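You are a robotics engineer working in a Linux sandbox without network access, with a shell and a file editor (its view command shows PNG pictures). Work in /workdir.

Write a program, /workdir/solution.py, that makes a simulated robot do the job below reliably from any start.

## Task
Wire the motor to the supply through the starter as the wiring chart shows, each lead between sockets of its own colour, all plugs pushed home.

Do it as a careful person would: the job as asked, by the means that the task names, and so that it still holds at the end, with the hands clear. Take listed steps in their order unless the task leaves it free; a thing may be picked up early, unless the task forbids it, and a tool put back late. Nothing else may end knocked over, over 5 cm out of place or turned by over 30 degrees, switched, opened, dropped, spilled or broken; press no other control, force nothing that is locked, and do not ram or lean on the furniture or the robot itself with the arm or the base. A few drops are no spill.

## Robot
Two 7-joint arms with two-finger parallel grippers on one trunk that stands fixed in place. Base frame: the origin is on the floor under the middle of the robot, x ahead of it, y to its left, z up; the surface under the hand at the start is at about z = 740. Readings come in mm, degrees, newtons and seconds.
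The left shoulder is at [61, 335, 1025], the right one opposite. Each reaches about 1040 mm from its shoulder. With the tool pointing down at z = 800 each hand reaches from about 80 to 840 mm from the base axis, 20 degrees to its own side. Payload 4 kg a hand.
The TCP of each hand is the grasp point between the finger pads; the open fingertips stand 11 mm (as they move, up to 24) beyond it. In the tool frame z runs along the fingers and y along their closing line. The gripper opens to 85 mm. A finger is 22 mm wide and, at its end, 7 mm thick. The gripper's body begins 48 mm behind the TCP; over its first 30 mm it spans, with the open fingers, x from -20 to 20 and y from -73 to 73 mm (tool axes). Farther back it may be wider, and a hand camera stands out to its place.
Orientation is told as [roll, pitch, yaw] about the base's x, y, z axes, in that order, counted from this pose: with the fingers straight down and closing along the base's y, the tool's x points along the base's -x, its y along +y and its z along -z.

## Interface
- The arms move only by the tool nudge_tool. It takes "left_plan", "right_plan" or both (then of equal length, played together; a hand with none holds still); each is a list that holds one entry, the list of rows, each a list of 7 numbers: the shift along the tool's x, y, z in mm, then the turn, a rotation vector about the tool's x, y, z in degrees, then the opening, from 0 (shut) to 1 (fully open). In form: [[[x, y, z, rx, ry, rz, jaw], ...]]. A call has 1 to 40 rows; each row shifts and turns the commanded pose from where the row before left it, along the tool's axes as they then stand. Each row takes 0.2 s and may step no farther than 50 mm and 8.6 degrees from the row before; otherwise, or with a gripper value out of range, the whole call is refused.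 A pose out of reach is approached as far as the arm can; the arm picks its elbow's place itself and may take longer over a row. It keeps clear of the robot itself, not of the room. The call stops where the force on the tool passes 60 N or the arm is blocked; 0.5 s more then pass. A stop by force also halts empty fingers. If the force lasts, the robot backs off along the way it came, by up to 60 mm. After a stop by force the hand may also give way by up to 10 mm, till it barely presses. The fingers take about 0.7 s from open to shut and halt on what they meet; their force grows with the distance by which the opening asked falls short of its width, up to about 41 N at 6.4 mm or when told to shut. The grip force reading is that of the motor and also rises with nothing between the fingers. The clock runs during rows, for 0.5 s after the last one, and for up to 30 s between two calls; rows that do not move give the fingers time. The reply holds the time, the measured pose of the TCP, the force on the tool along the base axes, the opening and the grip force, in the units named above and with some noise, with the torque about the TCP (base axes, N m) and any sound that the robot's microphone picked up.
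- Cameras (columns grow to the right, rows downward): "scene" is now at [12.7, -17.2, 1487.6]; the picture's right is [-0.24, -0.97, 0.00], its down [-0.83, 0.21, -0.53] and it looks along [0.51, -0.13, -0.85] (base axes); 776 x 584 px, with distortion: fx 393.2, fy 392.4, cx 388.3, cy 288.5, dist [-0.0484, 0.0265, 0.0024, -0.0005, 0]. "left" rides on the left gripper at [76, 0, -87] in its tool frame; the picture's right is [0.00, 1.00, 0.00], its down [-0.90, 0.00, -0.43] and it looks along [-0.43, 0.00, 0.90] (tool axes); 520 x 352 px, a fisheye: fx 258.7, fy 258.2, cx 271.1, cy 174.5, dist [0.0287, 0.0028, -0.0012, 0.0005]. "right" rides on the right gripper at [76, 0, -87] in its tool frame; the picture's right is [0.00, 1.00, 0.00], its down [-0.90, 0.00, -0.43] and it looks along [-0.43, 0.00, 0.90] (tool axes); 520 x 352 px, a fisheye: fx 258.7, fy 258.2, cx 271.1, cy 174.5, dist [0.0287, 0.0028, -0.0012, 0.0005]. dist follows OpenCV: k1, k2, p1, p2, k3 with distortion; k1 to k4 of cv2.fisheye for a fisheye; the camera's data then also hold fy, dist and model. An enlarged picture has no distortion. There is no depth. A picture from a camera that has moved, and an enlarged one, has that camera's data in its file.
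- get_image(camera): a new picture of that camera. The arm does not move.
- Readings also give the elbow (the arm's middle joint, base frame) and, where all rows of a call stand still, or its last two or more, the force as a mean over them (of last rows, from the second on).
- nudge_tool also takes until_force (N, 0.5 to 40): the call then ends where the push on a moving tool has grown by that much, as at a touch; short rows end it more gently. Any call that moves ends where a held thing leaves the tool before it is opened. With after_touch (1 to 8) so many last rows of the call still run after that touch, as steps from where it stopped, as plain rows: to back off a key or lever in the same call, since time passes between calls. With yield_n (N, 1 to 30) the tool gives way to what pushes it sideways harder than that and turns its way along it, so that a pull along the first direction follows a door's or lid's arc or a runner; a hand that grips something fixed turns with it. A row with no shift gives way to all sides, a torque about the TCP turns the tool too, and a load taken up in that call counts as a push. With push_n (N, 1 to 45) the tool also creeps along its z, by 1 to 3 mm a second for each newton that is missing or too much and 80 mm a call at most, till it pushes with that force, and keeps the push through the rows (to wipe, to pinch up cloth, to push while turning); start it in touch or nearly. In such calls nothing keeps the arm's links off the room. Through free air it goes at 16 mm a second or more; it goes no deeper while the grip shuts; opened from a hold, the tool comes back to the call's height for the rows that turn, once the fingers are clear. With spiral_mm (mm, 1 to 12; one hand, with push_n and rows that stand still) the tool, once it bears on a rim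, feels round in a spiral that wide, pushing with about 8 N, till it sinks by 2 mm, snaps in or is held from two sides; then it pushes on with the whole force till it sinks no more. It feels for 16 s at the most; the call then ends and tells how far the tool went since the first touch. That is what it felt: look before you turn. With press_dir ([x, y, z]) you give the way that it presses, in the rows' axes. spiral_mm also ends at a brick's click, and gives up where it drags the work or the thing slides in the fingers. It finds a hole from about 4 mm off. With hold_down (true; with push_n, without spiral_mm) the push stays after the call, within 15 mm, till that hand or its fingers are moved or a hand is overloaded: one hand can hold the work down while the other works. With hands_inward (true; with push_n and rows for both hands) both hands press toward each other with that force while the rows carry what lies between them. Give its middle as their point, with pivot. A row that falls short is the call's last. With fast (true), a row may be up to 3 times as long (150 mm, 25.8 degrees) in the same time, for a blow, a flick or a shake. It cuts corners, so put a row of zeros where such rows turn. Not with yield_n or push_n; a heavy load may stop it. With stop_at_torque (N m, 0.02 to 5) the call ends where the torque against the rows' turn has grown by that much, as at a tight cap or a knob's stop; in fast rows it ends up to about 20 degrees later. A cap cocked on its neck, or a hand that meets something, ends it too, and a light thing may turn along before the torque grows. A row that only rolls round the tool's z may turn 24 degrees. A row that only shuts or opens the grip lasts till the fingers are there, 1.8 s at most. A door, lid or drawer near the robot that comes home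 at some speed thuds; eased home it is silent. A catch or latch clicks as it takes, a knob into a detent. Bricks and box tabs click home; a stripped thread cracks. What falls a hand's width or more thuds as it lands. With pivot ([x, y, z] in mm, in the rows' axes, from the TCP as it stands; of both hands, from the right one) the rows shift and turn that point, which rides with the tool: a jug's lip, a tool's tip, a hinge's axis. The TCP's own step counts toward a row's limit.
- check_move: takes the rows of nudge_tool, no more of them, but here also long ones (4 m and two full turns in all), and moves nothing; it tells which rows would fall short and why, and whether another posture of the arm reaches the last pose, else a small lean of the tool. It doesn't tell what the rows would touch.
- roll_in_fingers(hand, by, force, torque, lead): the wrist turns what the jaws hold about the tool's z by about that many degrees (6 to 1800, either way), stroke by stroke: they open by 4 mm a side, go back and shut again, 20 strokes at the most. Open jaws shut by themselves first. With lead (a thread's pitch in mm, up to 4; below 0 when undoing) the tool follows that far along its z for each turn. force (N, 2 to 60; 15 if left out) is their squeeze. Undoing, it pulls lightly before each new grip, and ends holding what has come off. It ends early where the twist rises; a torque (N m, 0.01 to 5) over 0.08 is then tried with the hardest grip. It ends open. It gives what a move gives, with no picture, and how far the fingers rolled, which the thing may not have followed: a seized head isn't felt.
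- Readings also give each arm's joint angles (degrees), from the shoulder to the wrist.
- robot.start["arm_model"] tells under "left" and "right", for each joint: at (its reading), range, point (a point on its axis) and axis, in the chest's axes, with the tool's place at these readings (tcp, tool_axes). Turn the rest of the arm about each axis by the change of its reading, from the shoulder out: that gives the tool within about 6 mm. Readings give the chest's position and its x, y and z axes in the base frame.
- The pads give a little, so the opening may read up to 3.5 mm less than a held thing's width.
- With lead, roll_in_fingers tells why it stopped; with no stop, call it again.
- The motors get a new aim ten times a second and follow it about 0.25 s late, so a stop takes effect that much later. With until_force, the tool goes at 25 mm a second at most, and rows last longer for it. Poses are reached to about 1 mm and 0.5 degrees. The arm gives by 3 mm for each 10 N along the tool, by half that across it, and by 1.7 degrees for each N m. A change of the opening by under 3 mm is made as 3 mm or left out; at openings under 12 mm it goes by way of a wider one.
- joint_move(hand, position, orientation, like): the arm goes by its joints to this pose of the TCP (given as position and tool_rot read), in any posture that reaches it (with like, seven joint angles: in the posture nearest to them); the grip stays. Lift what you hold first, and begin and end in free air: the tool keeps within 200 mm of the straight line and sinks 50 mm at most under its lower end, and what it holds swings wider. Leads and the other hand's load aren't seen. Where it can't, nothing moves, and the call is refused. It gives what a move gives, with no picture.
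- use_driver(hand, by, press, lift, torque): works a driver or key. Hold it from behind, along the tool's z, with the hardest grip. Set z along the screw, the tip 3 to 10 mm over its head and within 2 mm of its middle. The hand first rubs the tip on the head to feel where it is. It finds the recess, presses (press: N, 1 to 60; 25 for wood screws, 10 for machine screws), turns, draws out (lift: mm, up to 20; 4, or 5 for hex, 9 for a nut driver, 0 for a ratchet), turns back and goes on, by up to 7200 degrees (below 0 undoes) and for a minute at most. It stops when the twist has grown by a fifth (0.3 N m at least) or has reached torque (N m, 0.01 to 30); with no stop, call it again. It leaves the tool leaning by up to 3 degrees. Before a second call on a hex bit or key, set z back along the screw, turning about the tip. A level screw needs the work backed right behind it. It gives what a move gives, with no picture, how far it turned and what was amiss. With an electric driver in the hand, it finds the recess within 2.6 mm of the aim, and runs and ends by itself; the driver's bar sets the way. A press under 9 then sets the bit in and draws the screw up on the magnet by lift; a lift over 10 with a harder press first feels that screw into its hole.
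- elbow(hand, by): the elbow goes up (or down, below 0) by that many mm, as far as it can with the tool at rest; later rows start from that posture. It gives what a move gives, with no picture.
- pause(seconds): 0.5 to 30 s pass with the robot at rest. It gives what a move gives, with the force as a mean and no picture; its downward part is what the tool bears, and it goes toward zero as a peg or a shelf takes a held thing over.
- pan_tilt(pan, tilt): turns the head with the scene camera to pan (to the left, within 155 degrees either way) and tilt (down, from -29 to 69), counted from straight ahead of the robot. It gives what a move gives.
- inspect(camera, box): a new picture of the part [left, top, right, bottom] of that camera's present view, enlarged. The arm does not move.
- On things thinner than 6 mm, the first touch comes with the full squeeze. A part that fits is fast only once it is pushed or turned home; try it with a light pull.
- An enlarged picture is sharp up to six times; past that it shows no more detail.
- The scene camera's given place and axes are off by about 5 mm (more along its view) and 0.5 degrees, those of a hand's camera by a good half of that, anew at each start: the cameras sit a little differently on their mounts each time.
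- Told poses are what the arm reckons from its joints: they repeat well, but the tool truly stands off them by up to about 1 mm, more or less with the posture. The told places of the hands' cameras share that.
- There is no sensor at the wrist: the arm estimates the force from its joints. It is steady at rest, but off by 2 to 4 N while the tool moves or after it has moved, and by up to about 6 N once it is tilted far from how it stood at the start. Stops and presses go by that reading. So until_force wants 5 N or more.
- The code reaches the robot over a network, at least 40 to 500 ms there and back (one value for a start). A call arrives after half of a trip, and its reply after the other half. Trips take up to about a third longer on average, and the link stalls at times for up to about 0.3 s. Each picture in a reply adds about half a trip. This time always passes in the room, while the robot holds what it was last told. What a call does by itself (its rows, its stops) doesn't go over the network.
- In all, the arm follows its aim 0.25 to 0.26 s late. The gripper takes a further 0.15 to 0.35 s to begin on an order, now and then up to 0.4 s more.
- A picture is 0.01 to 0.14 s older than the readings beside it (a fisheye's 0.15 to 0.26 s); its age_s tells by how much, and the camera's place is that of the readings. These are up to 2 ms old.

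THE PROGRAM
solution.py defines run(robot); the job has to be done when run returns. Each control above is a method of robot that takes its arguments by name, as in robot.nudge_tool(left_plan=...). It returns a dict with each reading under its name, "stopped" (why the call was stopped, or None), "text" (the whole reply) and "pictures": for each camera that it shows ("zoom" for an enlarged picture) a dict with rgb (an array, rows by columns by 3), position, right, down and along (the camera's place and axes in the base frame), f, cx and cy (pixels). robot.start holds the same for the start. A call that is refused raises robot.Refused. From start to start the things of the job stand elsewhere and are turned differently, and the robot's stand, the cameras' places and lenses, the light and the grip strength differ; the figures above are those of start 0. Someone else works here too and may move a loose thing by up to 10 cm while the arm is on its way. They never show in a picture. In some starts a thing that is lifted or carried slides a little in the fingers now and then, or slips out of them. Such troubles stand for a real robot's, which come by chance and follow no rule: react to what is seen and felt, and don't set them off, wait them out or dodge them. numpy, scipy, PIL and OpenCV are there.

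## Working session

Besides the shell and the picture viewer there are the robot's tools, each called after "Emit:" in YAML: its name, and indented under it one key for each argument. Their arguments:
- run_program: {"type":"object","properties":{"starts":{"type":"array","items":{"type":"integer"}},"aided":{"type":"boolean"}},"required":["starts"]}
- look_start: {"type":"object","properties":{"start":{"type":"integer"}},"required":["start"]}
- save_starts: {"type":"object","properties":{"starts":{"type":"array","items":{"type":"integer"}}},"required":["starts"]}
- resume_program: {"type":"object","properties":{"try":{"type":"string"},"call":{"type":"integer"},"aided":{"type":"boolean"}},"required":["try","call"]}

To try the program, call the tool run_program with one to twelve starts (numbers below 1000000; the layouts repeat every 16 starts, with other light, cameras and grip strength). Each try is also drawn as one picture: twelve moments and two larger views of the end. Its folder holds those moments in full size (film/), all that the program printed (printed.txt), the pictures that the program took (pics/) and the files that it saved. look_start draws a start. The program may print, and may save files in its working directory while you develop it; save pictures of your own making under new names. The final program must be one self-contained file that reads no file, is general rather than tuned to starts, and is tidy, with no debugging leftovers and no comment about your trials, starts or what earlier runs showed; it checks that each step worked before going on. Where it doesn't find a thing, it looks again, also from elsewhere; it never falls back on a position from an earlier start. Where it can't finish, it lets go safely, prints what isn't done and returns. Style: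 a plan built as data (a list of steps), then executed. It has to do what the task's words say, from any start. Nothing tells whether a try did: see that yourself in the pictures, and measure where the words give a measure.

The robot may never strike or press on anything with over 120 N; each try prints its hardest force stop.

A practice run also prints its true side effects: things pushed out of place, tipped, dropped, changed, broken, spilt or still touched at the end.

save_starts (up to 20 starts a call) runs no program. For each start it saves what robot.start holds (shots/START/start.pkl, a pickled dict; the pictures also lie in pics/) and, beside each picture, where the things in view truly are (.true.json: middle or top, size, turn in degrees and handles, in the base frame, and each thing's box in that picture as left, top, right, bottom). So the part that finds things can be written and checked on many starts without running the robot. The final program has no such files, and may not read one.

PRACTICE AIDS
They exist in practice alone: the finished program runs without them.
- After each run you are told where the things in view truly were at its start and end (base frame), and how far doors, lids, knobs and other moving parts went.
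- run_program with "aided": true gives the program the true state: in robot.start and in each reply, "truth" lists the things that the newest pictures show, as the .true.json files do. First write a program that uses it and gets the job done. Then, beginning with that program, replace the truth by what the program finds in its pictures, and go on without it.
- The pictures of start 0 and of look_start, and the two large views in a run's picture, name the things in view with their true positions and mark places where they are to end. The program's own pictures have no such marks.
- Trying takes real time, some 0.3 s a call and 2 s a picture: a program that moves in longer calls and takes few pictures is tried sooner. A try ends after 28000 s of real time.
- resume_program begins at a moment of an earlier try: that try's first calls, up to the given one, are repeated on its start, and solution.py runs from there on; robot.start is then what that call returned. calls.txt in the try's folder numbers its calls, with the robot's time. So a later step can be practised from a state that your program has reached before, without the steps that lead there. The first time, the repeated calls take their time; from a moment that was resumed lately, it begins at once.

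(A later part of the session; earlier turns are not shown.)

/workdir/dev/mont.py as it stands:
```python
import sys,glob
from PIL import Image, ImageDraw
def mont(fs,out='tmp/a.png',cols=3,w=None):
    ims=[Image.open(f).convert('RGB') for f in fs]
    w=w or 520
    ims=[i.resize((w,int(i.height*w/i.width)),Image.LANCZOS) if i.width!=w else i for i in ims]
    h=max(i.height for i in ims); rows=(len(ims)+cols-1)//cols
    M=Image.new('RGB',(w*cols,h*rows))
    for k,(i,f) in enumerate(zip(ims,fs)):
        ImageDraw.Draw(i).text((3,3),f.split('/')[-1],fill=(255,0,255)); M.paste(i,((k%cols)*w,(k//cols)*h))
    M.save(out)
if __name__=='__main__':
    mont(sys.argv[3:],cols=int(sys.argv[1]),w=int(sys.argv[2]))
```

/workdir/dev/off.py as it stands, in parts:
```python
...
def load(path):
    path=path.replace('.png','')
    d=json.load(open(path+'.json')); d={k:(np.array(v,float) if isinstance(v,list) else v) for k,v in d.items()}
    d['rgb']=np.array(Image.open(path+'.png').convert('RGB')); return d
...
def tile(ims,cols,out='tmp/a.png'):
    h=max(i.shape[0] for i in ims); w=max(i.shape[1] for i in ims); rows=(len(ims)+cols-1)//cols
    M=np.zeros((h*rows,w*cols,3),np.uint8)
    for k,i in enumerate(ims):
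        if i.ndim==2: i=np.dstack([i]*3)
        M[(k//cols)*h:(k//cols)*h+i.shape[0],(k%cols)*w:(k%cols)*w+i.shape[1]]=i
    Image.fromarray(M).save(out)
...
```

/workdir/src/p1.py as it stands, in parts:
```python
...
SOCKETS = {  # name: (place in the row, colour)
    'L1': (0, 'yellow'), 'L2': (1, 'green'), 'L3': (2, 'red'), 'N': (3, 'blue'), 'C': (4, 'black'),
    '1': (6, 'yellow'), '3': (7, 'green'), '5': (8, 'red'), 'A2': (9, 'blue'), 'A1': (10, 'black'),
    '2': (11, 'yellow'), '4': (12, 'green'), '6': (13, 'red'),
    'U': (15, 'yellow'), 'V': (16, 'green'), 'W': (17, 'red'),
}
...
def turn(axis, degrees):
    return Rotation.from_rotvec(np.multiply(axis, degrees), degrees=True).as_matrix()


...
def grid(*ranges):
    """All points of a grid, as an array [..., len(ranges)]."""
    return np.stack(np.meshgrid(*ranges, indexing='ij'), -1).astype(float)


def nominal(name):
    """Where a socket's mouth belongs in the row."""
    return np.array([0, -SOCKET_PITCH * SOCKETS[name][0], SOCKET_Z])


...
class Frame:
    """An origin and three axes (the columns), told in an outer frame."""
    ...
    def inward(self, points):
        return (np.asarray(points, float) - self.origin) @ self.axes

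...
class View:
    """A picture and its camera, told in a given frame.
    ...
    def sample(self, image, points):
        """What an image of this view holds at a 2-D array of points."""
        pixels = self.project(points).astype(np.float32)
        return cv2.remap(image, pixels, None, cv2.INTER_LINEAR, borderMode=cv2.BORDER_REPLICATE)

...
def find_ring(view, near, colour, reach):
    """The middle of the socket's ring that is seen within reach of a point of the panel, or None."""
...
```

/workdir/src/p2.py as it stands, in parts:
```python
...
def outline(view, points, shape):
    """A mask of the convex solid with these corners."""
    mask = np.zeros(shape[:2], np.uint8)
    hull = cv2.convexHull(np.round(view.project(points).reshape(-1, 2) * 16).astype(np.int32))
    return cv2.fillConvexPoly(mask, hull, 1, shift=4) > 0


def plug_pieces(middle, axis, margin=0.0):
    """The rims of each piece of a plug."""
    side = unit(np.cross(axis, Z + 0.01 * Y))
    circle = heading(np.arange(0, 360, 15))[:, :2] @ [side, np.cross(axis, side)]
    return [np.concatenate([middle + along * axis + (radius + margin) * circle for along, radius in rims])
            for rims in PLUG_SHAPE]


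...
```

Emit:
run_program:
  starts: [0,13,2,7]

```text
start 0: the program ran to its end; ended at 1367 s after 811 calls; force stops 0; side effects: none; picture: runs/018_start0/film.png
truly, at the start (base frame, mm): yellow lead middle [395.0, -134.0, 743.0]; yellow plug middle [502.0, -87.0, 747.0], turned -77.0 degrees; yellow plug middle [512.0, -132.0, 747.0], turned -77.0 degrees; green lead middle [513.0, 175.0, 743.0]; green plug middle [596.0, 255.0, 747.0], turned -54.0 degrees; green plug middle [623.0, 218.0, 747.0], turned -54.0 degrees; red lead middle [352.0, -344.0, 743.0]; red plug middle [459.0, -297.0, 747.0], turned -77.0 degrees; red plug middle [469.0, -342.0, 747.0], turned -77.0 degrees; blue lead middle [371.0, 44.0, 743.0]; blue plug middle [477.0, 94.0, 747.0], turned -76.0 degrees; blue plug middle [487.0, 50.0, 747.0], turned -76.0 degrees; black lead middle [280.0, -471.0, 743.0]; black plug middle [397.0, -470.0, 747.0], turned -100.0 degrees; black plug middle [388.0, -515.0, 747.0], turned -100.0 degrees; yellow lead middle [411.0, -430.0, 743.0]
truly, at the end (base frame, mm): yellow lead middle [464.0, 47.0, 766.0]; yellow plug middle [556.0, -64.0, 785.0], turned -90.0 degrees; yellow plug middle [556.0, 152.0, 785.0], turned 90.0 degrees; green lead middle [458.0, 8.0, 774.0]; green plug middle [556.0, 116.0, 785.0], turned -90.0 degrees; green plug middle [556.0, -100.0, 785.0], turned -90.0 degrees; red lead middle [452.0, -393.0, 772.0]; red plug middle [556.0, -460.0, 785.0], turned 89.0 degrees; red plug middle [556.0, -316.0, 785.0], turned -90.0 degrees; blue lead middle [462.0, -67.0, 770.0]; blue plug middle [556.0, -172.0, 785.0], turned 90.0 degrees; blue plug middle [556.0, 44.0, 785.0], turned -90.0 degrees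; black lead middle [459.0, -103.0, 780.0]; black plug middle [554.0, -208.0, 785.0], turned 90.0 degrees; black plug middle [556.0, 8.0, 785.0], turned -90.0 degrees; yellow lead middle [460.0, -304.0, 762.0]
6 to W: the red plug has slid in the fingers; looking again
L2 to 3: the plug does not find socket L2; looking again
C to A1: the plug in socket A1 does not go home; looking again
Not done: check A1: the plug in socket A1 does not go home
Not done: check V: the plug in socket V does not go home
All eight leads are plugged in.

start 13: the program ran to its end; ended at 1833 s after 1201 calls; force stops 0; side effects: none; picture: runs/018_start13/film.png
truly, at the start (base frame, mm): yellow lead middle [567.0, 40.0, 743.0]; yellow plug middle [684.0, 50.0, 747.0], turned -96.0 degrees; yellow plug middle [679.0, 5.0, 747.0], turned -96.0 degrees; green lead middle [593.0, 417.0, 743.0]; green plug middle [709.0, 402.0, 747.0], turned -108.0 degrees; green plug middle [695.0, 359.0, 747.0], turned -108.0 degrees; red lead middle [537.0, -119.0, 743.0]; red plug middle [653.0, -118.0, 747.0], turned -98.0 degrees; red plug middle [646.0, -162.0, 747.0], turned -103.0 degrees; blue lead middle [508.0, 264.0, 743.0]; blue plug middle [625.0, 274.0, 747.0], turned -96.0 degrees; blue plug middle [620.0, 229.0, 747.0], turned -96.0 degrees; black lead middle [440.0, -292.0, 743.0]; black plug middle [556.0, -304.0, 747.0], turned -107.0 degrees; black plug middle [542.0, -348.0, 747.0], turned -107.0 degrees; yellow lead middle [542.0, -205.0, 743.0]
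truly, at the end (base frame, mm): yellow lead middle [615.0, 198.0, 764.0]; yellow plug middle [706.0, 86.0, 785.0], turned -90.0 degrees; yellow plug middle [707.0, 302.0, 785.0], turned 90.0 degrees; green lead middle [611.0, 162.0, 781.0]; green plug middle [706.0, 50.0, 785.0], turned -90.0 degrees; green plug middle [706.0, 266.0, 785.0], turned 90.0 degrees; red lead middle [612.0, 124.0, 774.0]; red plug middle [706.0, 14.0, 785.0], turned -90.0 degrees; red plug middle [706.0, 230.0, 785.0], turned 90.0 degrees; blue lead middle [613.0, 82.0, 775.0]; blue plug middle [706.0, -22.0, 785.0], turned 91.0 degrees; blue plug middle [707.0, 194.0, 785.0], turned -90.0 degrees; black lead middle [607.0, 53.0, 781.0]; black plug middle [706.0, 158.0, 785.0], turned -90.0 degrees; black plug middle [706.0, -58.0, 785.0], turned -91.0 degrees; yellow lead middle [599.0, -167.0, 764.0]
4 to V: the green plug has slid in the fingers; looking again
4 to V: the plug does not find socket V; looking again
4 to V: the green plug has slid in the fingers; looking again
4 to V: the plug does not find socket V; looking again
4 to V: the plug does not find socket V; looking again
4 to V: the plug does not find socket V; looking again
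4 to V: the plug does not find socket V; looking again
4 to V: the plug does not find socket V; looking again
4 to V: the green plug has slid in the fingers; looking again
4 to V: the green plug has slid in the fingers; looking again
4 to V: the plug in socket V does not go home; looking again
C to A1: the black plug has slid in the fingers; looking again
Not done: check V: the plug in socket V does not go home
All eight leads are plugged in.

start 2: the program ran to its end; ended at 1159 s after 765 calls; force stops 0; side effects: none; picture: runs/018_start2/film.png
truly, at the start (base frame, mm): yellow lead middle [409.0, -42.0, 743.0]; yellow plug middle [518.0, 1.0, 747.0], turned -80.0 degrees; yellow plug middle [526.0, -44.0, 747.0], turned -80.0 degrees; green lead middle [384.0, 319.0, 743.0]; green plug middle [496.0, 284.0, 747.0], turned -118.0 degrees; green plug middle [474.0, 244.0, 747.0], turned -118.0 degrees; red lead middle [400.0, -211.0, 743.0]; red plug middle [516.0, -193.0, 747.0], turned -92.0 degrees; red plug middle [514.0, -238.0, 747.0], turned -92.0 degrees; blue lead middle [379.0, 234.0, 743.0]; blue plug middle [484.0, 181.0, 747.0], turned -128.0 degrees; blue plug middle [454.0, 144.0, 747.0], turned -127.0 degrees; black lead middle [331.0, -377.0, 743.0]; black plug middle [446.0, -357.0, 747.0], turned -92.0 degrees; black plug middle [445.0, -403.0, 747.0], turned -91.0 degrees; yellow lead middle [473.0, -338.0, 743.0]
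truly, at the end (base frame, mm): yellow lead middle [511.0, 144.0, 764.0]; yellow plug middle [607.0, 252.0, 785.0], turned -90.0 degrees; yellow plug middle [606.0, 36.0, 785.0], turned -91.0 degrees; green lead middle [508.0, 105.0, 772.0]; green plug middle [606.0, 216.0, 785.0], turned -90.0 degrees; green plug middle [606.0, 0.0, 785.0], turned -91.0 degrees; red lead middle [497.0, -286.0, 774.0]; red plug middle [606.0, -216.0, 785.0], turned -90.0 degrees; red plug middle [606.0, -360.0, 785.0], turned -90.0 degrees; blue lead middle [511.0, 38.0, 765.0]; blue plug middle [607.0, 144.0, 785.0], turned -90.0 degrees; blue plug middle [606.0, -72.0, 785.0], turned -91.0 degrees; black lead middle [512.0, -3.0, 777.0]; black plug middle [606.0, -108.0, 785.0], turned 86.0 degrees; black plug middle [606.0, 108.0, 785.0], turned -90.0 degrees; yellow lead middle [502.0, -211.0, 769.0]
4 to V: the green plug has slid in the fingers; looking again
L2 to 3: the plug in socket 3 does not go home; looking again
C to A1: the black plug has slid in the fingers; looking again
Not done: check 3: the plug in socket 3 does not go home
Not done: check 4: the plug in socket 4 does not go home
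All eight leads are plugged in.

start 7: the program ran to its end; ended at 2797 s after 1687 calls; force stops 0; side effects: none; picture: runs/018_start7/film.png
truly, at the start (base frame, mm): yellow lead middle [505.0, -92.0, 743.0]; yellow plug middle [622.0, -86.0, 747.0], turned -98.0 degrees; yellow plug middle [615.0, -131.0, 747.0], turned -98.0 degrees; green lead middle [410.0, 149.0, 743.0]; green plug middle [515.0, 199.0, 747.0], turned -76.0 degrees; green plug middle [527.0, 155.0, 747.0], turned -76.0 degrees; red lead middle [437.0, -270.0, 743.0]; red plug middle [553.0, -277.0, 747.0], turned -104.0 degrees; red plug middle [542.0, -321.0, 747.0], turned -104.0 degrees; blue lead middle [420.0, 62.0, 743.0]; blue plug middle [531.0, 99.0, 747.0], turned -83.0 degrees; blue plug middle [537.0, 53.0, 747.0], turned -83.0 degrees; black lead middle [528.0, -566.0, 743.0]; black plug middle [626.0, -502.0, 747.0], turned -68.0 degrees; black plug middle [643.0, -545.0, 747.0], turned -68.0 degrees; yellow lead middle [517.0, -360.0, 743.0]
truly, at the end (base frame, mm): yellow lead middle [564.0, 47.0, 763.0]; yellow plug middle [656.0, -64.0, 785.0], turned -90.0 degrees; yellow plug middle [656.0, 152.0, 785.0], turned 90.0 degrees; green lead middle [566.0, -2.0, 770.0]; green plug middle [656.0, 116.0, 785.0], turned -90.0 degrees; green plug middle [656.0, -100.0, 785.0], turned -91.0 degrees; red lead middle [549.0, -388.0, 765.0]; red plug middle [656.0, -316.0, 785.0], turned -90.0 degrees; red plug middle [656.0, -460.0, 785.0], turned -90.0 degrees; blue lead middle [561.0, -64.0, 763.0]; blue plug middle [656.0, 44.0, 785.0], turned -90.0 degrees; blue plug middle [656.0, -172.0, 785.0], turned -91.0 degrees; black lead middle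 [561.0, -104.0, 767.0]; black plug middle [651.0, -208.0, 784.0], turned 100.0 degrees; black plug middle [652.0, 7.0, 784.0], turned -89.0 degrees; yellow lead middle [550.0, -316.0, 763.0]
4 to V: the green plug has slid in the fingers; looking again
4 to V: the plug does not find socket 4; looking again
4 to V: the plug in socket 4 does not go home; looking again
4 to V: the green plug has slid in the fingers; looking again
4 to V: the green plug has slid in the fingers; looking again
L3 to 5: the plug does not find socket L3; looking again
N to A2: the blue plug has slid in the fingers; looking again
L2 to 3: the plug in socket 3 does not go home; looking again
L2 to 3: the plug does not find socket L2; looking again
L2 to 3: the plug does not find socket L2; looking again
L2 to 3: the plug does not find socket L2; looking again
L2 to 3: the green plug has slid in the fingers; looking again
L2 to 3: the plug does not find socket L2; looking again
C to A1: the plug does not find socket C; looking again
C to A1: the plug in socket C does not go home; looking again
C to A1: the plug does not find socket A1; looking again
C to A1: the plug in socket A1 does not go home; looking again
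Not done: check C: the plug in socket C does not go home
Not done: check 3: the plug in socket 3 does not go home
Not done: check A1: the plug in socket A1 does not go home
Not done: check 4: the plug in socket 4 does not go home
Not done: check V: the plug in socket V does not go home
All eight leads are plugged in.
```

```bash
cd /workdir && cat > dev/ins.py <<'EOF'
import sys,re
for d in sys.argv[1:]:
    print('==',d); line=''
    for l in open(d+'/log.txt'):
        l=re.sub(r' +',' ',l.strip()).replace('[ ','[').replace(' ]',']')
        if l.startswith('pick'):
            if line: print(line)
            w=l.split(); line='%s %s a%s t%s l%s:'%(w[1][0],w[2][:3],*[x.replace('.0','') for x in w[-4:-1]])
        elif l.startswith('saved') and 'held' in l: n=l.split()[1]
        elif l.startswith('fit'): fit=l[5:-1].split()
        elif l.startswith('sight'): w=l.split(); line+=' |%s#%s f(%s,%s) m%s r%s'%(w[1],n,fit[0],fit[2],w[2],w[-1].strip(']'))
        elif l.startswith('felt'): line+=' T'+l.split('[')[1].split()[0]
        elif l.startswith('pushed'): line+=' P'+l.split('[')[1].split()[0]
        elif 'snap' in l and l.startswith('t'): line+=' snap'
        elif l.startswith('gap'): w=l.split(); line+=' G%s#%s:%s m%s'%(w[1],n,w[2].strip('['),w[-1])
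        elif l.startswith('TROUBLE'): line+=' !!'+l[8:][-18:]
    print(line)
EOF
python3 dev/ins.py runs/018_start0 runs/018_start2 | cut -c1-420; python3 dev/ins.py runs/018_start13 | cut -c1-330 | head -16
```

```text
== runs/018_start0
r red a-11 t0 l15:
r red a-11 t0 l15:
r yel a-11 t0 l15: |U#4 f(-2.1,-1.8) m0.01 r1.3 T4.9 snap P16.7 GU#5:0.4 m0.02
r yel a-11 t0 l15: |2#7 f(-0.5,-1.8) m0.01 r1.5 T4.9 snap P16.4 G2#8:-0. m0.02
r gre a-11 t0 l15: |V#10 f(-3.2,-4.4) m0.04 r1.2 T3.8 snap P15.7 GV#11:2.2 m0.06 GV#12:2.5 m0.07 GV#13:1.6 m0.05
r gre a-11 t0 l5: |4#15 f(-2.1,-2.1) m0.04 r1.5 T4.4 snap P16.9 G4#16:0.9 m0.06
r bla a-11 t0 l5:
r red a-4 t0 l15: |6#19 f(-2.8,-1.9) m0.02 r1.5 !!lid in the fingers
r red a-11 t0 l5: |6#21 f(-1.8,-1.7) m0.01 r1.3 T5.3 snap P17. G6#22:0.5 m0.03
r red a-11 t0 l15: |W#24 f(-0.9,-1.7) m0.01 r-0.4 T-0.1 |W#25 f(-0.1,-0.1) m0.01 r-0.6 T0.3 |W#26 f(-0.4,0.3) m0.01 r-0.9 T6.1 snap P15.7 GW#27:0.7 m0.03
l blu a-11 t0 l15:
l yel a-11 t0 l15: |1#30 f(-0.2,-2.1) m0.01 r1.7 T5. snap P17.7 G1#31:-0.1 m0.02
l yel a-11 t0 l15: |L1#33 f(-0.7,-1.9) m0.01 r1.3 T5.5 snap P17.8 GL1#34:-0.3 m0.02
l red a-11 t0 l15: |L3#36 f(-1.7,-1.7) m0.02 r1.3 T5.1 snap P17.5 GL3#37:-0. m0.03
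r red a-11 t0 l15: |5#39 f(-2.4,-2.3) m0.02 r1.2 T4.9 snap P16.5 G5#40:0. m0.03
l blu a-11 t0 l15: |N#42 f(-2.,-1.5) m0.02 r0.1 T5.1 snap P17.1 GN#43:0.9 m0.03
r blu a-11 t0 l15: |A2#45 f(-1.6,-2.9) m0.01 r1.2 T4.8 snap P17.1 GA2#46:0.1 m0.03
l gre a-11 t0 l-5: |L2#48 f(-0.9,-1.6) m0.04 r-0.4 T1.9 |L2#49 f(0.1,1.8) m0.05 r-0.6 T-1.1 |L2#50 f(0.1,-1.) m0.05 r-0.3 T1.5 |L2#51 f(0.4,0.4) m0.05 r-0.2 T-1.3 |L2#52 f(-0.4,-0.5) m0.05 r-0.4 T-0.1 |L2#53 f(-0.,-0.1) m0.05 r-0.2 T-0.2 |L2#54 f(0.2,-0.4) m0.05 r-0. T0.2 |L2#55 f(-0.2,0.3) m0.05 r-0.4 T-0.3 !!not find socket L2
l gre a-11 t0 l15: |3#57 f(-2.3,-2.8) m0.04 r1.1 T4.9 snap P16.6 G3#58:1. m0.05
l gre a-11 t0 l15: |L2#60 f(-1.7,-2.1) m0.04 r1.3 T5.8 snap P17.5 GL2#61:-0.1 m0.04
r bla a-11 t0 l15: |C#63 f(-3.9,-5.8) m0.05 r-0.2 T-1.8 |C#64 f(1.,1.6) m0.03 r-0.1 T5.8 snap P17.9 GC#65:-0.5 m0.05
r bla a-11 t0 l15: |A1#67 f(-1.7,-7.2) m0.06 r1.2 T3.6 P13. |A1#68 f(1.2,-0.9) m0.02 r1.2 T4.9 P13.2 GA1#69:4.1 m0.07 GA1#70:4.4 m0.07 GA1#71:4.3 m0.06 !!1 does not go home GL1#73:-0.1 m0.02 GL2#74:-0.1 m0.05 GL3#75:0.4 m0.03 GN#76:0.5 m0.03 GC#77:0.4 m0.05 G1#78:0.5 m0.02 G3#79:1. m0.05 G5#80:0.3 m0.03 GA2#81:0.2 m0.03 GA1#82:4.4 m0.06 GA1#83:4.1 m0.06 GA1#84:4.3 m0.07 G2#85:0.3 m0.02 G4#86:0.8 m0.05 G6#87:0.6 m0.03
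== runs/018_start2
r red a-11 t0 l15:
l red a-11 t0 l15:
r yel a-11 t0 l15: |U#4 f(-3.,-1.6) m0.01 r1.3 T6.3 snap P16.7 GU#5:-0.1 m0.02
l yel a-11 t0 l15: |2#7 f(0.1,-2.2) m0.01 r1.3 T4.8 P12. |2#8 f(-0.4,0.3) m0.01 r1. T4.8 P12.1 snap G2#9:0.7 m0.02
r bla a-11 t0 l15:
r gre a-11 t0 l15: |4#12 f(-0.9,-2.) m0.03 r1.7 T4.9 snap P17.4 G4#13:1.6 m0.06
r gre a-4 t0 l15: |V#15 f(-3.5,-3.8) m0.05 r1.1 !!lid in the fingers
r gre a-11 t0 l15: |V#17 f(-2.2,-5.4) m0.04 r1.3 T4.8 snap P17.6 GV#18:1.5 m0.07
r red a-11 t0 l15: |6#20 f(-2.1,-1.5) m0.01 r1.1 T5.2 snap P17.4 G6#21:0.2 m0.02
r red a-11 t0 l15: |W#23 f(-2.2,-3.5) m0.02 r1.5 T5.2 snap P17.1 GW#24:-0.3 m0.03
l gre a-11 t0 l15:
r blu a-11 t0 l15:
l yel a-11 t0 l15: |L1#28 f(-0.3,-2.2) m0.01 r1.3 T4.6 snap P16.7 GL1#29:0.6 m0.02
r yel a-11 t0 l15: |1#31 f(-0.5,-1.2) m0.01 r1.2 T4.9 snap P16.1 G1#32:0.4 m0.02
l red a-11 t0 l15: |L3#34 f(-3.3,2.1) m0.02 r1.3 T4.8 snap P16.7 GL3#35:0.5 m0.03
r red a-11 t0 l15: |5#37 f(-1.6,-1.4) m0.02 r1. T4.5 snap P15.9 G5#38:0.4 m0.03
r blu a-11 t0 l15: |N#40 f(-3.1,-1.1) m0.02 r0.7 T3.7 snap P16.1 GN#41:0.8 m0.03
r blu a-11 t0 l15: |A2#43 f(-1.5,-1.6) m0.02 r1.3 T5. snap P16.1 GA2#44:0.1 m0.03
l gre a-4 t0 l15: |3#46 f(-2.7,0.4) m0.06 r1.2 T4.6 snap P15.4 G3#47:2.3 m0.07 G3#48:2.4 m0.07 G3#49:2. m0.07 !!3 does not go home
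l gre a-4 t0 l15: |L2#51 f(-2.4,-3.) m0.04 r1.4 T4.3 P12. |L2#52 f(0.,-1.7) m0.04 r1.3 T4.2 snap P15.7 GL2#53:1.8 m0.06
r bla a-4 t0 l15: |C#55 f(-2.7,0.8) m0.05 r0.8 !!lid in the fingers
l bla a-11 t0 l15: |C#57 f(-0.6,-4.1) m0.06 r1.5 T4.3 snap P16.4 GC#58:1.1 m0.06
r bla a-11 t0 l15: |A1#60 f(-2.6,-4.8) m0.07 r1.1 T-1.8 |A1#61 f(-0.3,0.6) m0.03 r0.9 T4.9 snap P16.7 GA1#62:0.7 m0.08 GL1#64:0.5 m0.02 GL2#65:1.5 m0.06 GL3#66:1.1 m0.03 GN#67:0.7 m0.03 GC#68:1.3 m0.09 G1#69:0.5 m0.02 G3#70:2.1 m0.07 G3#71:2.6 m0.07 G3#72:2.5 m0.07 G5#73:1. m0.03 GA2#74:0.4 m0.03 GA1#75:0.7 m0.07 G2#76:0.2 m0.02 G4#77:2.2 m0.07 G4#78:2.4 m0.07 G4#79:2.6 m0.07 G6#80:0. m0.02 GU#81:0.8 m0.03 GV#82:1.5 
== runs/018_start13
r red a-11 t0 l15:
r yel a-11 t0 l15: |2#3 f(-1.,-2.3) m0.01 r-0.2 T4.9 snap P17.6 G2#4:1.4 m0.02
r yel a-11 t0 l15: |U#6 f(-0.2,-1.7) m0.01 r-0.6 T0.3 |U#7 f(-0.4,0.4) m0.01 r1. T4.3 snap P15.4 GU#8:0.6 m0.02
r bla a-11 t0 l15:
r gre a-11 t0 l15: |4#11 f(-3.,-5.6) m0.06 r0.8 T-1.8 |4#12 f(-0.7,-1.5) m0.06 r1.2 T3.7 snap P16.6 G4#13:1.2 m0.06
r gre a-4 t0 l15: |V#15 f(-5.2,-7.3) m0.07 r-0.5 !!lid in the fingers
r gre a-11 t0 l15: |V#17 f(-4.2,-6.8) m0.07 r-0.4 T-3.8 |V#18 f(-0.5,-1.2) m0.07 r-1.4 T-0.3 |V#19 f(-0.4,-0.8) m0.07 r-1.2 T3.6 P14.2 |V#20 f(-6.5,-2.3) m0.07 r-1.1 T-0.4 |V#21 f(-0.,0.3) m0.07 r1.3 T-0.5 |V#22 f(-0.3,-0.6) m0.07 r1.2 T-0.2 |V#23 f(-0.2,-0.3) m0.07 r-1.4 T-0.4 |V#24 f(0.1,0.2) m0.07 r1. T0.7 !! not find socket 
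r gre a-11 t0 l15: |V#26 f(-4.3,-7.1) m0.07 r-0.7 T-3.5 |V#27 f(0.1,-0.6) m0.07 r-1. T0.5 |V#28 f(-1.,-1.2) m0.07 r-1.2 T3. P19.2 |V#29 f(-7.4,-1.9) m0.07 r-1.3 !!lid in the fingers
r gre a-11 t0 l15: |V#31 f(-2.8,-7.) m0.07 r1.5 T-1.8 |V#32 f(-0.8,-1.1) m0.06 r-0.9 T-1.7 |V#33 f(-0.7,-0.9) m0.07 r-1.4 T3.9 P18.4 |V#34 f(-5.6,-0.5) m0.06 r-1.2 T-2.8 |V#35 f(-1.,-2.2) m0.05 r1.3 T-0.9 |V#36 f(-0.3,-1.5) m0.06 r-1.2 T-0.4 |V#37 f(0.6,2.6) m0.06 r-1.4 T0.5 |V#38 f(0.5,0.2) m0.05 r-0.9 T1. !! not find socket V
r gre a-11 t0 l15: |V#40 f(-4.5,-7.) m0.07 r-0.2 T-3.3 |V#41 f(-1.1,-1.1) m0.07 r-1. T-0.6 |V#42 f(-0.1,-0.5) m0.07 r-1.2 T4.3 P17.1 |V#43 f(-5.3,-4.3) m0.06 r-1.1 T-1.4 |V#44 f(-0.2,-1.) m0.08 r-1.5 T-0.1 |V#45 f(-0.2,0.) m0.08 r-1.8 T-0.5 |V#46 f(0.4,-0.3) m0.09 r-1.3 T0.3 |V#47 f(-0.2,-0.) m0.08 r-1.6 T-0.2 !! not find socket
r gre a-11 t0 l15: |V#49 f(-4.5,-7.4) m0.07 r-0.7 T-3.6 |V#50 f(-0.4,-1.4) m0.07 r-1.2 T-0.1 |V#51 f(0.,-0.1) m0.07 r-1.4 T4.3 P12.8 |V#52 f(-6.4,-1.3) m0.06 r-1.6 T0.7 |V#53 f(-0.4,-2.) m0.06 r-1.2 T-0.8 |V#54 f(-0.3,-0.3) m0.07 r-1.4 T-0.2 |V#55 f(-0.5,-1.3) m0.08 r-1.4 T-0.8 |V#56 f(-0.1,0.6) m0.08 r-1.9 T0. !! not find socke
r gre a-17 t0 l15: |V#58 f(-4.2,-5.9) m0.07 r-0.7 T-3.4 |V#59 f(-0.7,-1.2) m0.08 r-1.2 T0. |V#60 f(-0.1,-0.6) m0.08 r-1.1 T4.3 P15. |V#61 f(-3.9,-1.9) m0.06 r-1.4 T-2.2 |V#62 f(0.1,-1.) m0.06 r-1.1 T0.6 |V#63 f(0.1,0.5) m0.06 r-1.4 T-0. |V#64 f(-0.2,-0.3) m0.06 r-1.4 T-0.4 |V#65 f(0.2,0.3) m0.06 r-1.2 T0.1 !! not find socket V
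r gre a-17 t0 l15: |V#67 f(-4.5,-6.5) m0.08 r-0.7 T-3.7 |V#68 f(-0.4,-1.) m0.07 r-1.2 T0.1 |V#69 f(0.2,-0.) m0.07 r-1.2 T4.6 P13.2 |V#70 f(-7.6,-1.) m0.06 r-1.1 T-0.2 |V#71 f(-0.6,-1.4) m0.07 r-1.2 T-0.2 |V#72 f(-0.4,-0.) m0.07 r-1.4 T-0.8 |V#73 f(0.7,-0.1) m0.07 r-1. T0.4 |V#74 f(-0.1,0.3) m0.07 r-1.2 T0.1 !! not find socket V
r gre a-11 t0 l15: |V#76 f(-5.5,-6.2) m0.06 r-0.7 T-3.3 |V#77 f(-0.6,-2.6) m0.07 r-0.7 T-0.2 |V#78 f(0.,0.4) m0.07 r-1.3 T4.3 P18. |V#79 f(-6.5,-3.2) m0.06 r-1.4 !!lid in the fingers
r gre a-11 t0 l22: |V#81 f(-5.3,-5.4) m0.1 r-0.5 T-3.9 |V#82 f(-1.3,-1.5) m0.1 r-0.7 T-0.8 |V#83 f(0.4,-0.2) m0.1 r-0.7 T4.5 P11.6 |V#84 f(-6.7,0.9) m0.1 r-0.9 !!lid in the fingers
```

```bash
cd /workdir && python3 dev/mont.py 4 390 runs/018_start0/{024,048,011,067,069}_held.jpg runs/018_start13/{017,019,020}_held.jpg runs/018_start2/{047,060,062,007}_held.jpg
```

```text
(no output)
```

View /workdir/tmp/a.png

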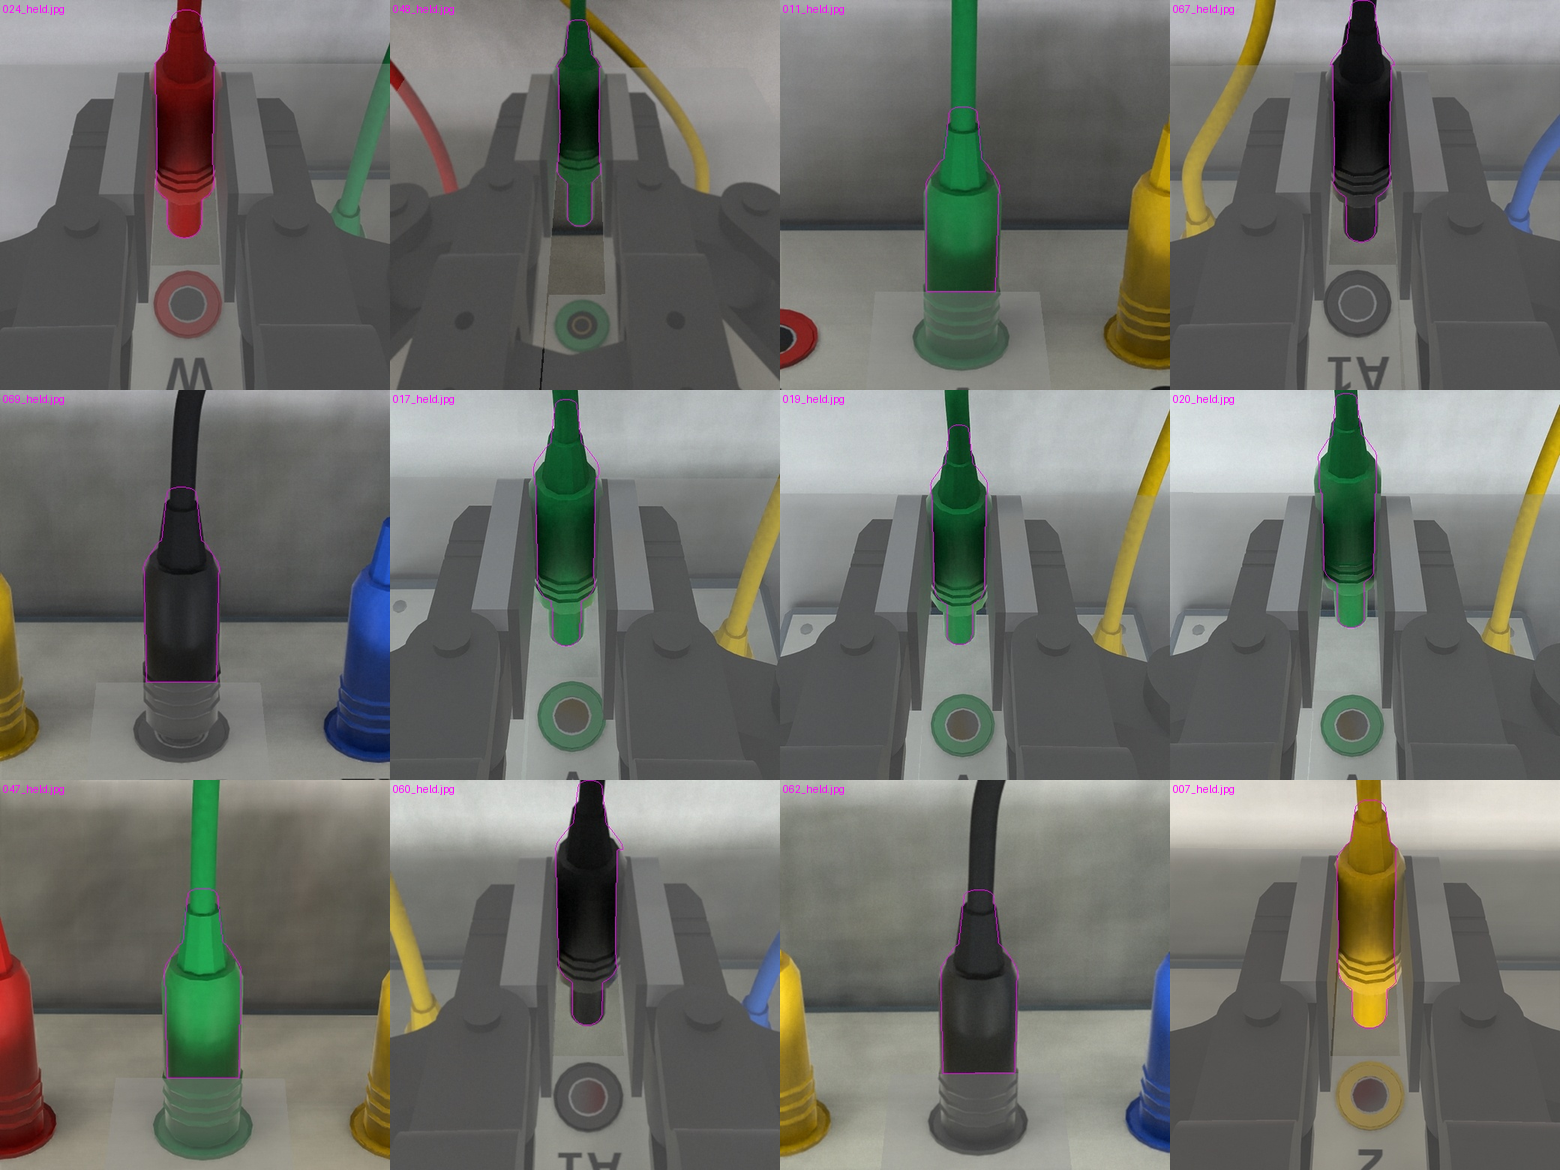

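```bash
cd /workdir && cat > tmp/t8.py <<'EOF'
exec(open('dev/off.py').read())
def loadfit(f):
    d,tint,ignore,m,a,ps=pickle.load(open(f,'rb')); v=View.__new__(View); v.__dict__=d
    return v,tint.astype(np.float32),ignore,m,a,ps
if __name__=='__main__':
  ims=[]
  for f in ['0/fit024','0/fit011','0/fit067','13/fit017','2/fit047','2/fit060']:
    v,t,ig,m,a,ps=loadfit('runs/018_start%s.pkl'%f)
    ims+= [v.rgb[:470,190:330],np.uint8(t*255)[:470,190:330]]
  tile(ims,12)
EOF
python3 tmp/t8.py; ls runs/018_start13/pics | wc -l; du -sh runs; df -h . | tail -1
```

```text
532
1.7G	runs
/dev/vda        252G  3.1G   79G   4% /
```

View /workdir/tmp/a.png

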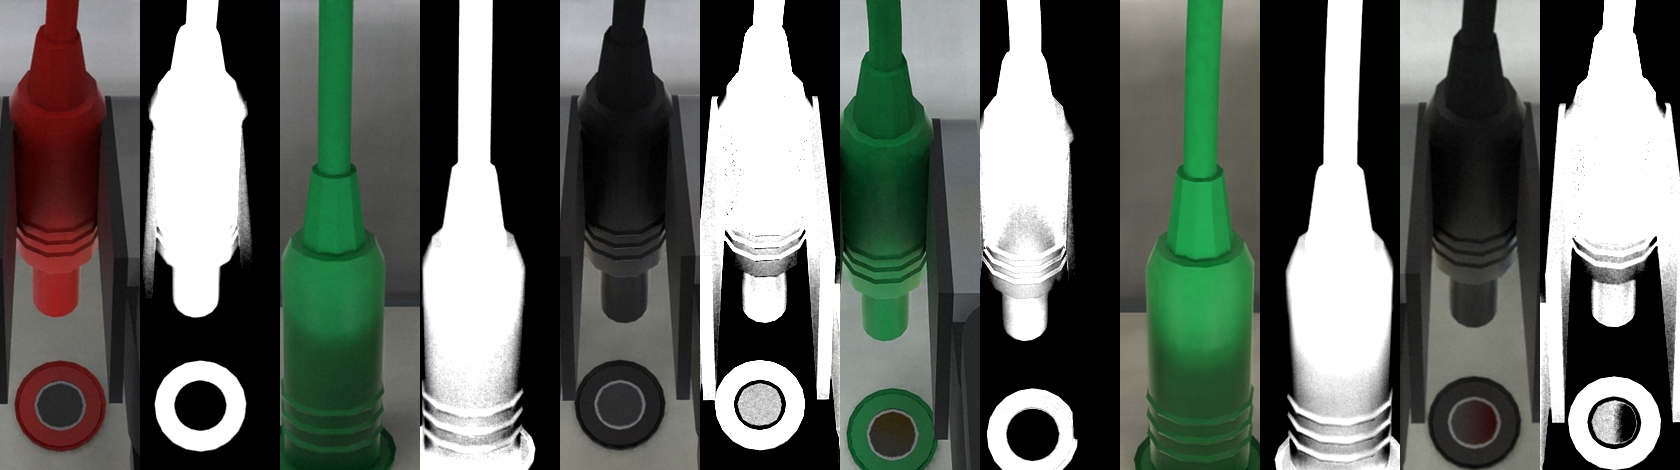

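```bash
cd /workdir && cat > tmp/t9.py <<'EOF'
exec(open('tmp/t8.py').read().split("if __name__")[0])
ims=[]
for f in ['0/fit004','0/fit024','0/fit036','0/fit045','0/fit015','0/fit060','0/fit067','13/fit017','13/fit003','2/fit060']:
    v,t,ig,m,a,ps=loadfit('runs/018_start%s.pkl'%f)
    pts=m+np.arange(40,-50,-.15)[:,None,None]*a+np.arange(-11,11,.15)[None,:,None]*Y
    im=v.sample(v.rgb,pts).copy()
    mod=np.zeros(t.shape,np.uint8)
    for p in plug_pieces(m,a): mod|=outline(v,p,t.shape)
    cs,_=cv2.findContours(v.sample(mod*255,pts)//128,cv2.RETR_LIST,cv2.CHAIN_APPROX_NONE); cv2.drawContours(im,cs,-1,(255,0,255),1)
    ims.append(im)
tile(ims,10)
EOF
python3 tmp/t9.py
```

```text
(no output)
```

View /workdir/tmp/a.png

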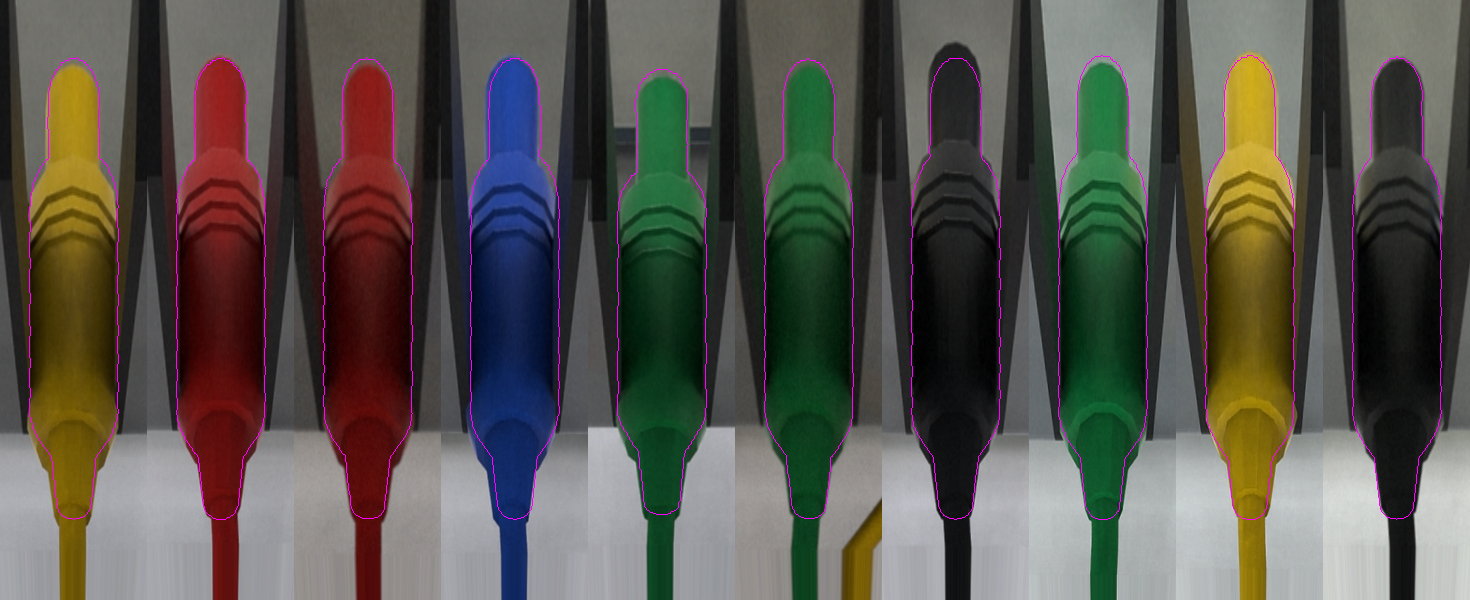

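```bash
cd /workdir && L() { sed 's/stopped in row \([0-9]*\) ([a-z]* hand): the force on the tool changed by as much as was asked; the commanded pose now lies on the row.s line, as far along as the tool got/TOUCH\1/g; s/  */ /g; s/ j \[[^]]*\]//' ; }; awk '/saved 67 held/,/saved 70 held/' runs/018_start0/log.txt | L | grep -v '^saved\|fit' | cut -c1-170; echo; awk '/saved 7 held/,/saved 9 held/' runs/018_start2/log.txt | L | grep -B1 'pushed\|felt' | cut -c1-170; python3 dev/ins.py runs/018_start7 | grep bla | cut -c1-600
```

```text
 sight A1 0.06 [0. 0.8 1.2]
 t1136.9 r go 4 [ -40.8 -359.6 67.5] [0. 7.8 0. ] e [ 0.4 -0.5 0.5] F [-0.3 -0.9 -1.2] w 13.2 40.4
 t1140.2 r go 12 TOUCH12 [ -33.5 -359.2 67.8] [0. 7.8 0. ] e [0. 0. 0.] F [-2.1 -2.6 -2.6] w 13.2 40.6 TOUCH12
 felt (0, 0) [ 3.6 -0.1 0.7]
 t1143.4 r go 12 [ -23.6 -359.5 65.3] [0. 7.8 0. ] e [-13.9 -0.4 -3.2] F [-23.6 -3.4 -0.2] w 13.2 40.4
 pushed [13. -0.5 -2.6]
 t1145.6 r go 7 [ -76.7 -360.5 65.6] [0. 7.8 0. ] e [ 0.5 -0.7 -0.1] F [-0.3 -0.6 -1.2] w 13.2 40.2
 sight A1 0.02 [0. 0.3 1.2]
 t1148.6 r go 3 [ -42.4 -359.2 67.1] [0. 6.9 0. ] e [-0.3 0.2 -0.1] F [-1.5 -0.3 -0.7] w 13.2 41.6
 t1151.8 r go 12 [ -33.1 -359.3 66.3] [0. 6.9 0. ] e [-2. 0.1 -0.9] F [-6. -2.2 -2.6] w 13.2 40.7
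 felt (0, 0) [ 4.9 -0. -1.1]
 t1154.7 r go 11 [ -24.2 -359.5 65.5] [0. 6.9 0. ] e [-13.6 -0.1 -3.2] F [-26.9 -4.2 0.4] w 13.2 40.8
 pushed [13.2 -0.2 -2.8]
 t1156.3 r go 4 [ -24.2 -359.6 64.7] [0. 6.9 0. ] e [ 0.6 -0.2 -2.5] F [ 0.6 -0.4 -9.5] w 13.2 40.8
 t1158.0 r grip [ -24. -359.6 64.9] [0. 6.9 0. ] e [ 0.8 -0.2 -2.3] F [-1.3 -0.5 -1.1] w 24.0 0.0
 t1159.6 r go 4 [ -30.2 -359. 112.1] [0. 6.9 0. ] e [-1. 0.7 2.5] F [-0.2 -2.1 -3. ] w 24.0 0.1
 t1160.6 r go 1 [ -30.2 -359.4 127.1] [ 0. 10. 0.] e [-1.2 0.6 2.1] F [-1.9 -1. -2. ] w 24.0 0.0
 gap A1 [ 4.1 -0.6 0. ] 0.07
 t1163.5 r grip [ -30.2 -359.3 126.9] [ 0. 10. 0.] e [0. 0. 0.] F [-1.8 -1. -2.3] w 20.8 0.0
 t1165.8 r go 7 [ -58.4 -360.1 64.6] [ 0. 10. 0.] e [-0.2 -0.1 0.1] F [-0.7 -3.6 -1.5] w 20.8 0.2
 t1167.6 r grip [ -58.6 -359.8 64.3] [ 0. 10. 0.] e [-0.4 0.2 -0.2] F [-0.7 -3.4 -1.6] w 8.0 0.0
 t1171.5 r go 19 TOUCH16 [ -50.9 -359.3 62.8] [ 0. 10. 0.] e [0. 0. 0.] F [-2.9 -2.1 -1.3] w 8.0 0.1 TOUCH16
 t1172.7 r go 2 [ -57.1 -360.4 65. ] [ 0. 10. 0.] e [ 1.1 -0.4 0.5] F [-0.4 -1.2 -3.3] w 8.0 0.0
 t1174.0 r grip [ -57.1 -360.4 64.8] [ 0. 10. 0.] e [ 1.1 -0.4 0.3] F [-0.6 -1.3 -3.3] w 24.0 0.0
 t1175.6 r go 4 [ -65.8 -360.2 108.6] [ 0. 10. 0.] e [-0.6 0.4 -0.5] F [-1.7 -1.2 -1.2] w 24.0 0.0
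 t1176.6 r go 1 [ -29.3 -359. 124.3] [ 0. 10. 0.] e [-0.3 1. -0.7] F [-0.8 -2.6 -2. ] w 24.0 0.1

 t188.2 l go 12 [ -35.8 -396.4 66. ] [ 0. 12.8 0. ] e [-2.1 -0.4 0.2] F [-2.6 2.5 -1.4] w 13.7 28.5
 felt (0, 0) [ 4.8 -0.5 0.1]
 t191.0 l go 11 [ -28.3 -396.7 65.6] [ 0. 12.8 0. ] e [-15.1 -0.7 -1.7] F [-23.2 10.1 2.7] w 13.7 28.6
 pushed [12. -0.6 -1. ]
--
 t198.6 l go 12 [ -35.5 -396.5 65.6] [ 0. 13.1 0. ] e [-2.1 -0.7 0.2] F [-3.8 3.5 -3.6] w 13.3 28.1
 felt (0, 0) [ 4.8 -0.6 0. ]
 t201.4 l go 11 [ -27.8 -396.9 65.5] [ 0. 13.1 0. ] e [-14.9 -1.1 -1.4] F [-24.9 10.7 0.1] w 13.7 28.1
 pushed [12.1 -1. -0.8]
r bla a-17 t0 l15: |C#154 f(-2.1,-6.9) m0.11 r-0.7 T-3.2 |C#155 f(-0.4,-0.3) m0.07 r-0.9 T0.1 |C#156 f(-0.3,-0.3) m0.07 r-0.9 T4.2 P13.3 |C#157 f(-1.1,-0.9) m0.05 r-1. T-1.7 |C#158 f(0.3,-0.2) m0.05 r-0.9 T1.3 |C#159 f(-0.6,-1.5) m0.05 r-1.2 T-1.4 |C#160 f(0.2,-0.6) m0.05 r-0.7 T0.2 |C#161 f(-0.2,0.1) m0.05 r-0.7 T-0.1 !! not find socket C
l bla a-11 t0 l15: |C#163 f(-3.5,-6.8) m0.06 r-0.9 T-3.2 |C#164 f(-0.4,-0.) m0.04 r-0.9 T1.3 |C#165 f(0.9,0.7) m0.04 r-0.5 T4. P12.7 |C#166 f(-1.4,-0.1) m0.03 r-0.9 T-1.1 |C#167 f(0.2,0.1) m0.03 r-0.9 T4.8 P13.4 GC#168:5.2 m0.08 GC#169:6.8 m0.07 GC#170:6.9 m0.07 !!C does not go home
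r bla a-4 t0 l15: |A1#172 f(-0.9,-1.5) m0.05 r-0.5 T-1.4 |A1#173 f(-1.6,-0.8) m0.05 r-0.7 T-1.6 |A1#174 f(0.3,-0.3) m0.05 r-0.7 T4.9 P13.8 |A1#175 f(-0.8,0.8) m0.04 r-0.7 T-0.3 |A1#176 f(-0.4,-0.4) m0.04 r-0.7 T-0.1 |A1#177 f(0.4,2.) m0.03 r-1. T0.1 |A1#178 f(-0.9,-2.8) m0.05 r-0.7 T-1.1 |A1#179 f(0.6,0.5) m0.04 r-0.7 T0.8 !!not find socket A1
r bla a-11 t0 l15: |A1#181 f(-3.4,-1.2) m0.08 r-0.7 T-2.3 |A1#182 f(-0.6,-0.2) m0.07 r1. T4.5 P13.5 |A1#183 f(-1.3,-5.8) m0.06 r-0.5 T4.8 P17.8 GA1#184:7.1 m0.09 GA1#185:8.9 m0.08 GA1#186:8.5 m0.08 !!1 does not go home GL1#188:1.4 m0.02 GL2#189:1.8 m0.09 GL3#190:1.3 m0.04 GN#191:1.7 m0.04 GC#192:7.2 m0.07 GC#193:8.2 m0.08 GC#194:8.2 m0.08 G1#195:1. m0.02 G3#196:3.1 m0.09 G3#197:2.7 m0.08 G3#198:3.2 m0.09 G5#199:1.1 m0.03 GA2#200:1.7 m0.03 GA1#201:9. m0.08 GA1#202:8.8 m0.08 GA1#203:8.8 m0.08 G2#204:1.3 m0.03 G4#205:2.9 m0.09 G4#206:3.2 m0.08 G4#207:2.9 m0.09 G6#208:1. m0.03 GU#209:1. m0.02 GV#2
```

```bash
cd /workdir && cat > tmp/t10.py <<'EOF'
exec(open('dev/off.py').read())
import re
def calib(d):
    out={}
    for l in open(d+'/log.txt'):
        if l.startswith('calib'):
            b=re.findall(r'\[([^\]]*)\]',l); out[l.split()[1]]=np.array(b[2].split(),float); o=np.array(b[1].split(),float); yaw=float(l.split(']')[2].split()[0])
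    return Frame(o,turn(Z,yaw)),out
def find_hole(view, near, reach=4.0):
    step=0.15; half=6.5
    span=np.arange(-reach-half,reach+half+step/2,step)
    points=near+grid([0],span,span)[0]
    patch=view.sample(view.rgb,points).astype(np.float32).min(-1)
    offsets=np.arange(-half,half+step/2,step); radius=np.linalg.norm(grid(offsets,offsets),axis=-1).astype(np.float32)
    best=None
    for R in RS:
        k=(1-(radius-R)**2/.2)*np.exp(-(radius-R)**2/.4); k=np.where(k>0,k/k[k>0].sum(),-k/k[k<0].sum())
        sc=cv2.matchTemplate(patch/np.percentile(patch,90),k,cv2.TM_CCORR); i,j=np.unravel_index(sc.argmax(),sc.shape)
        if best is None or sc.max()>best[0]: best=(sc.max(),R,points[i+len(offsets)//2,j+len(offsets)//2])
    return best
RS=np.arange(4,5.4,.1)
ims=[]
for s in (0,2,7,13):
    d=f'runs/018_start{s}'; bench,fx=calib(d); res=[]
    for f in sorted(glob.glob(d+'/pics/*zoom.json')):
        j=json.load(open(f)); p=bench.inward(j['position'])
        if not(-200<p[0]<-150 and 105<p[2]<160): continue
        P=load(f[:-5]); name=min(SOCKETS,key=lambda n:abs(nominal(n)[1]-p[1]))
        if abs(nominal(name)[1]-p[1])>5: continue
        side=min(fx,key=lambda k:0) if False else ('left' if SOCKETS[name][0]<5 else 'right')
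        if SOCKETS[name][0] in (4,6,7,11) or name in [r[0] for r in res]: continue
        v=View(P,bench,fx[side]); r=find_ring(v,nominal(name),SOCKETS[name][1],5); sc,R,h=find_hole(v,nominal(name))
        res.append((name,None if r is None else (r-nominal(name))[1:].round(1).tolist(),(h-nominal(name))[1:].round(1).tolist(),round(float(sc),2),round(float(R),1)))
        if len(ims)<(s>0)*6+(s>2)*6+(s>7)*6+6:
            im=v.sample(v.rgb,nominal(name)+grid([0],np.arange(14,-14,-.15),np.arange(14,-14,-.15))[0].transpose(1,0,2)).copy(); im[93,::4]=255; im[::4,93]=255; ims.append(im)
    print(s,bench.origin,res)
tile(ims,8)
EOF
python3 tmp/t10.py
```

```text
Traceback (most recent call last):
  File "/workdir/tmp/t10.py", line 32, in <module>
    v=View(P,bench,fx[side]); r=find_ring(v,nominal(name),SOCKETS[name][1],5); sc,R,h=find_hole(v,nominal(name))
                                                                                      ~~~~~~~~~^^^^^^^^^^^^^^^^^
  File "/workdir/tmp/t10.py", line 18, in find_hole
    sc=cv2.matchTemplate(patch/np.percentile(patch,90),k,cv2.TM_CCORR); i,j=np.unravel_index(sc.argmax(),sc.shape)
cv2.error: OpenCV(4.12.0) /io/opencv/modules/imgproc/src/templmatch.cpp:1168: error: (-215:Assertion failed) (depth == CV_8U || depth == CV_32F) && type == _templ.type() && _img.dims() <= 2 in function 'matchTemplate'
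```

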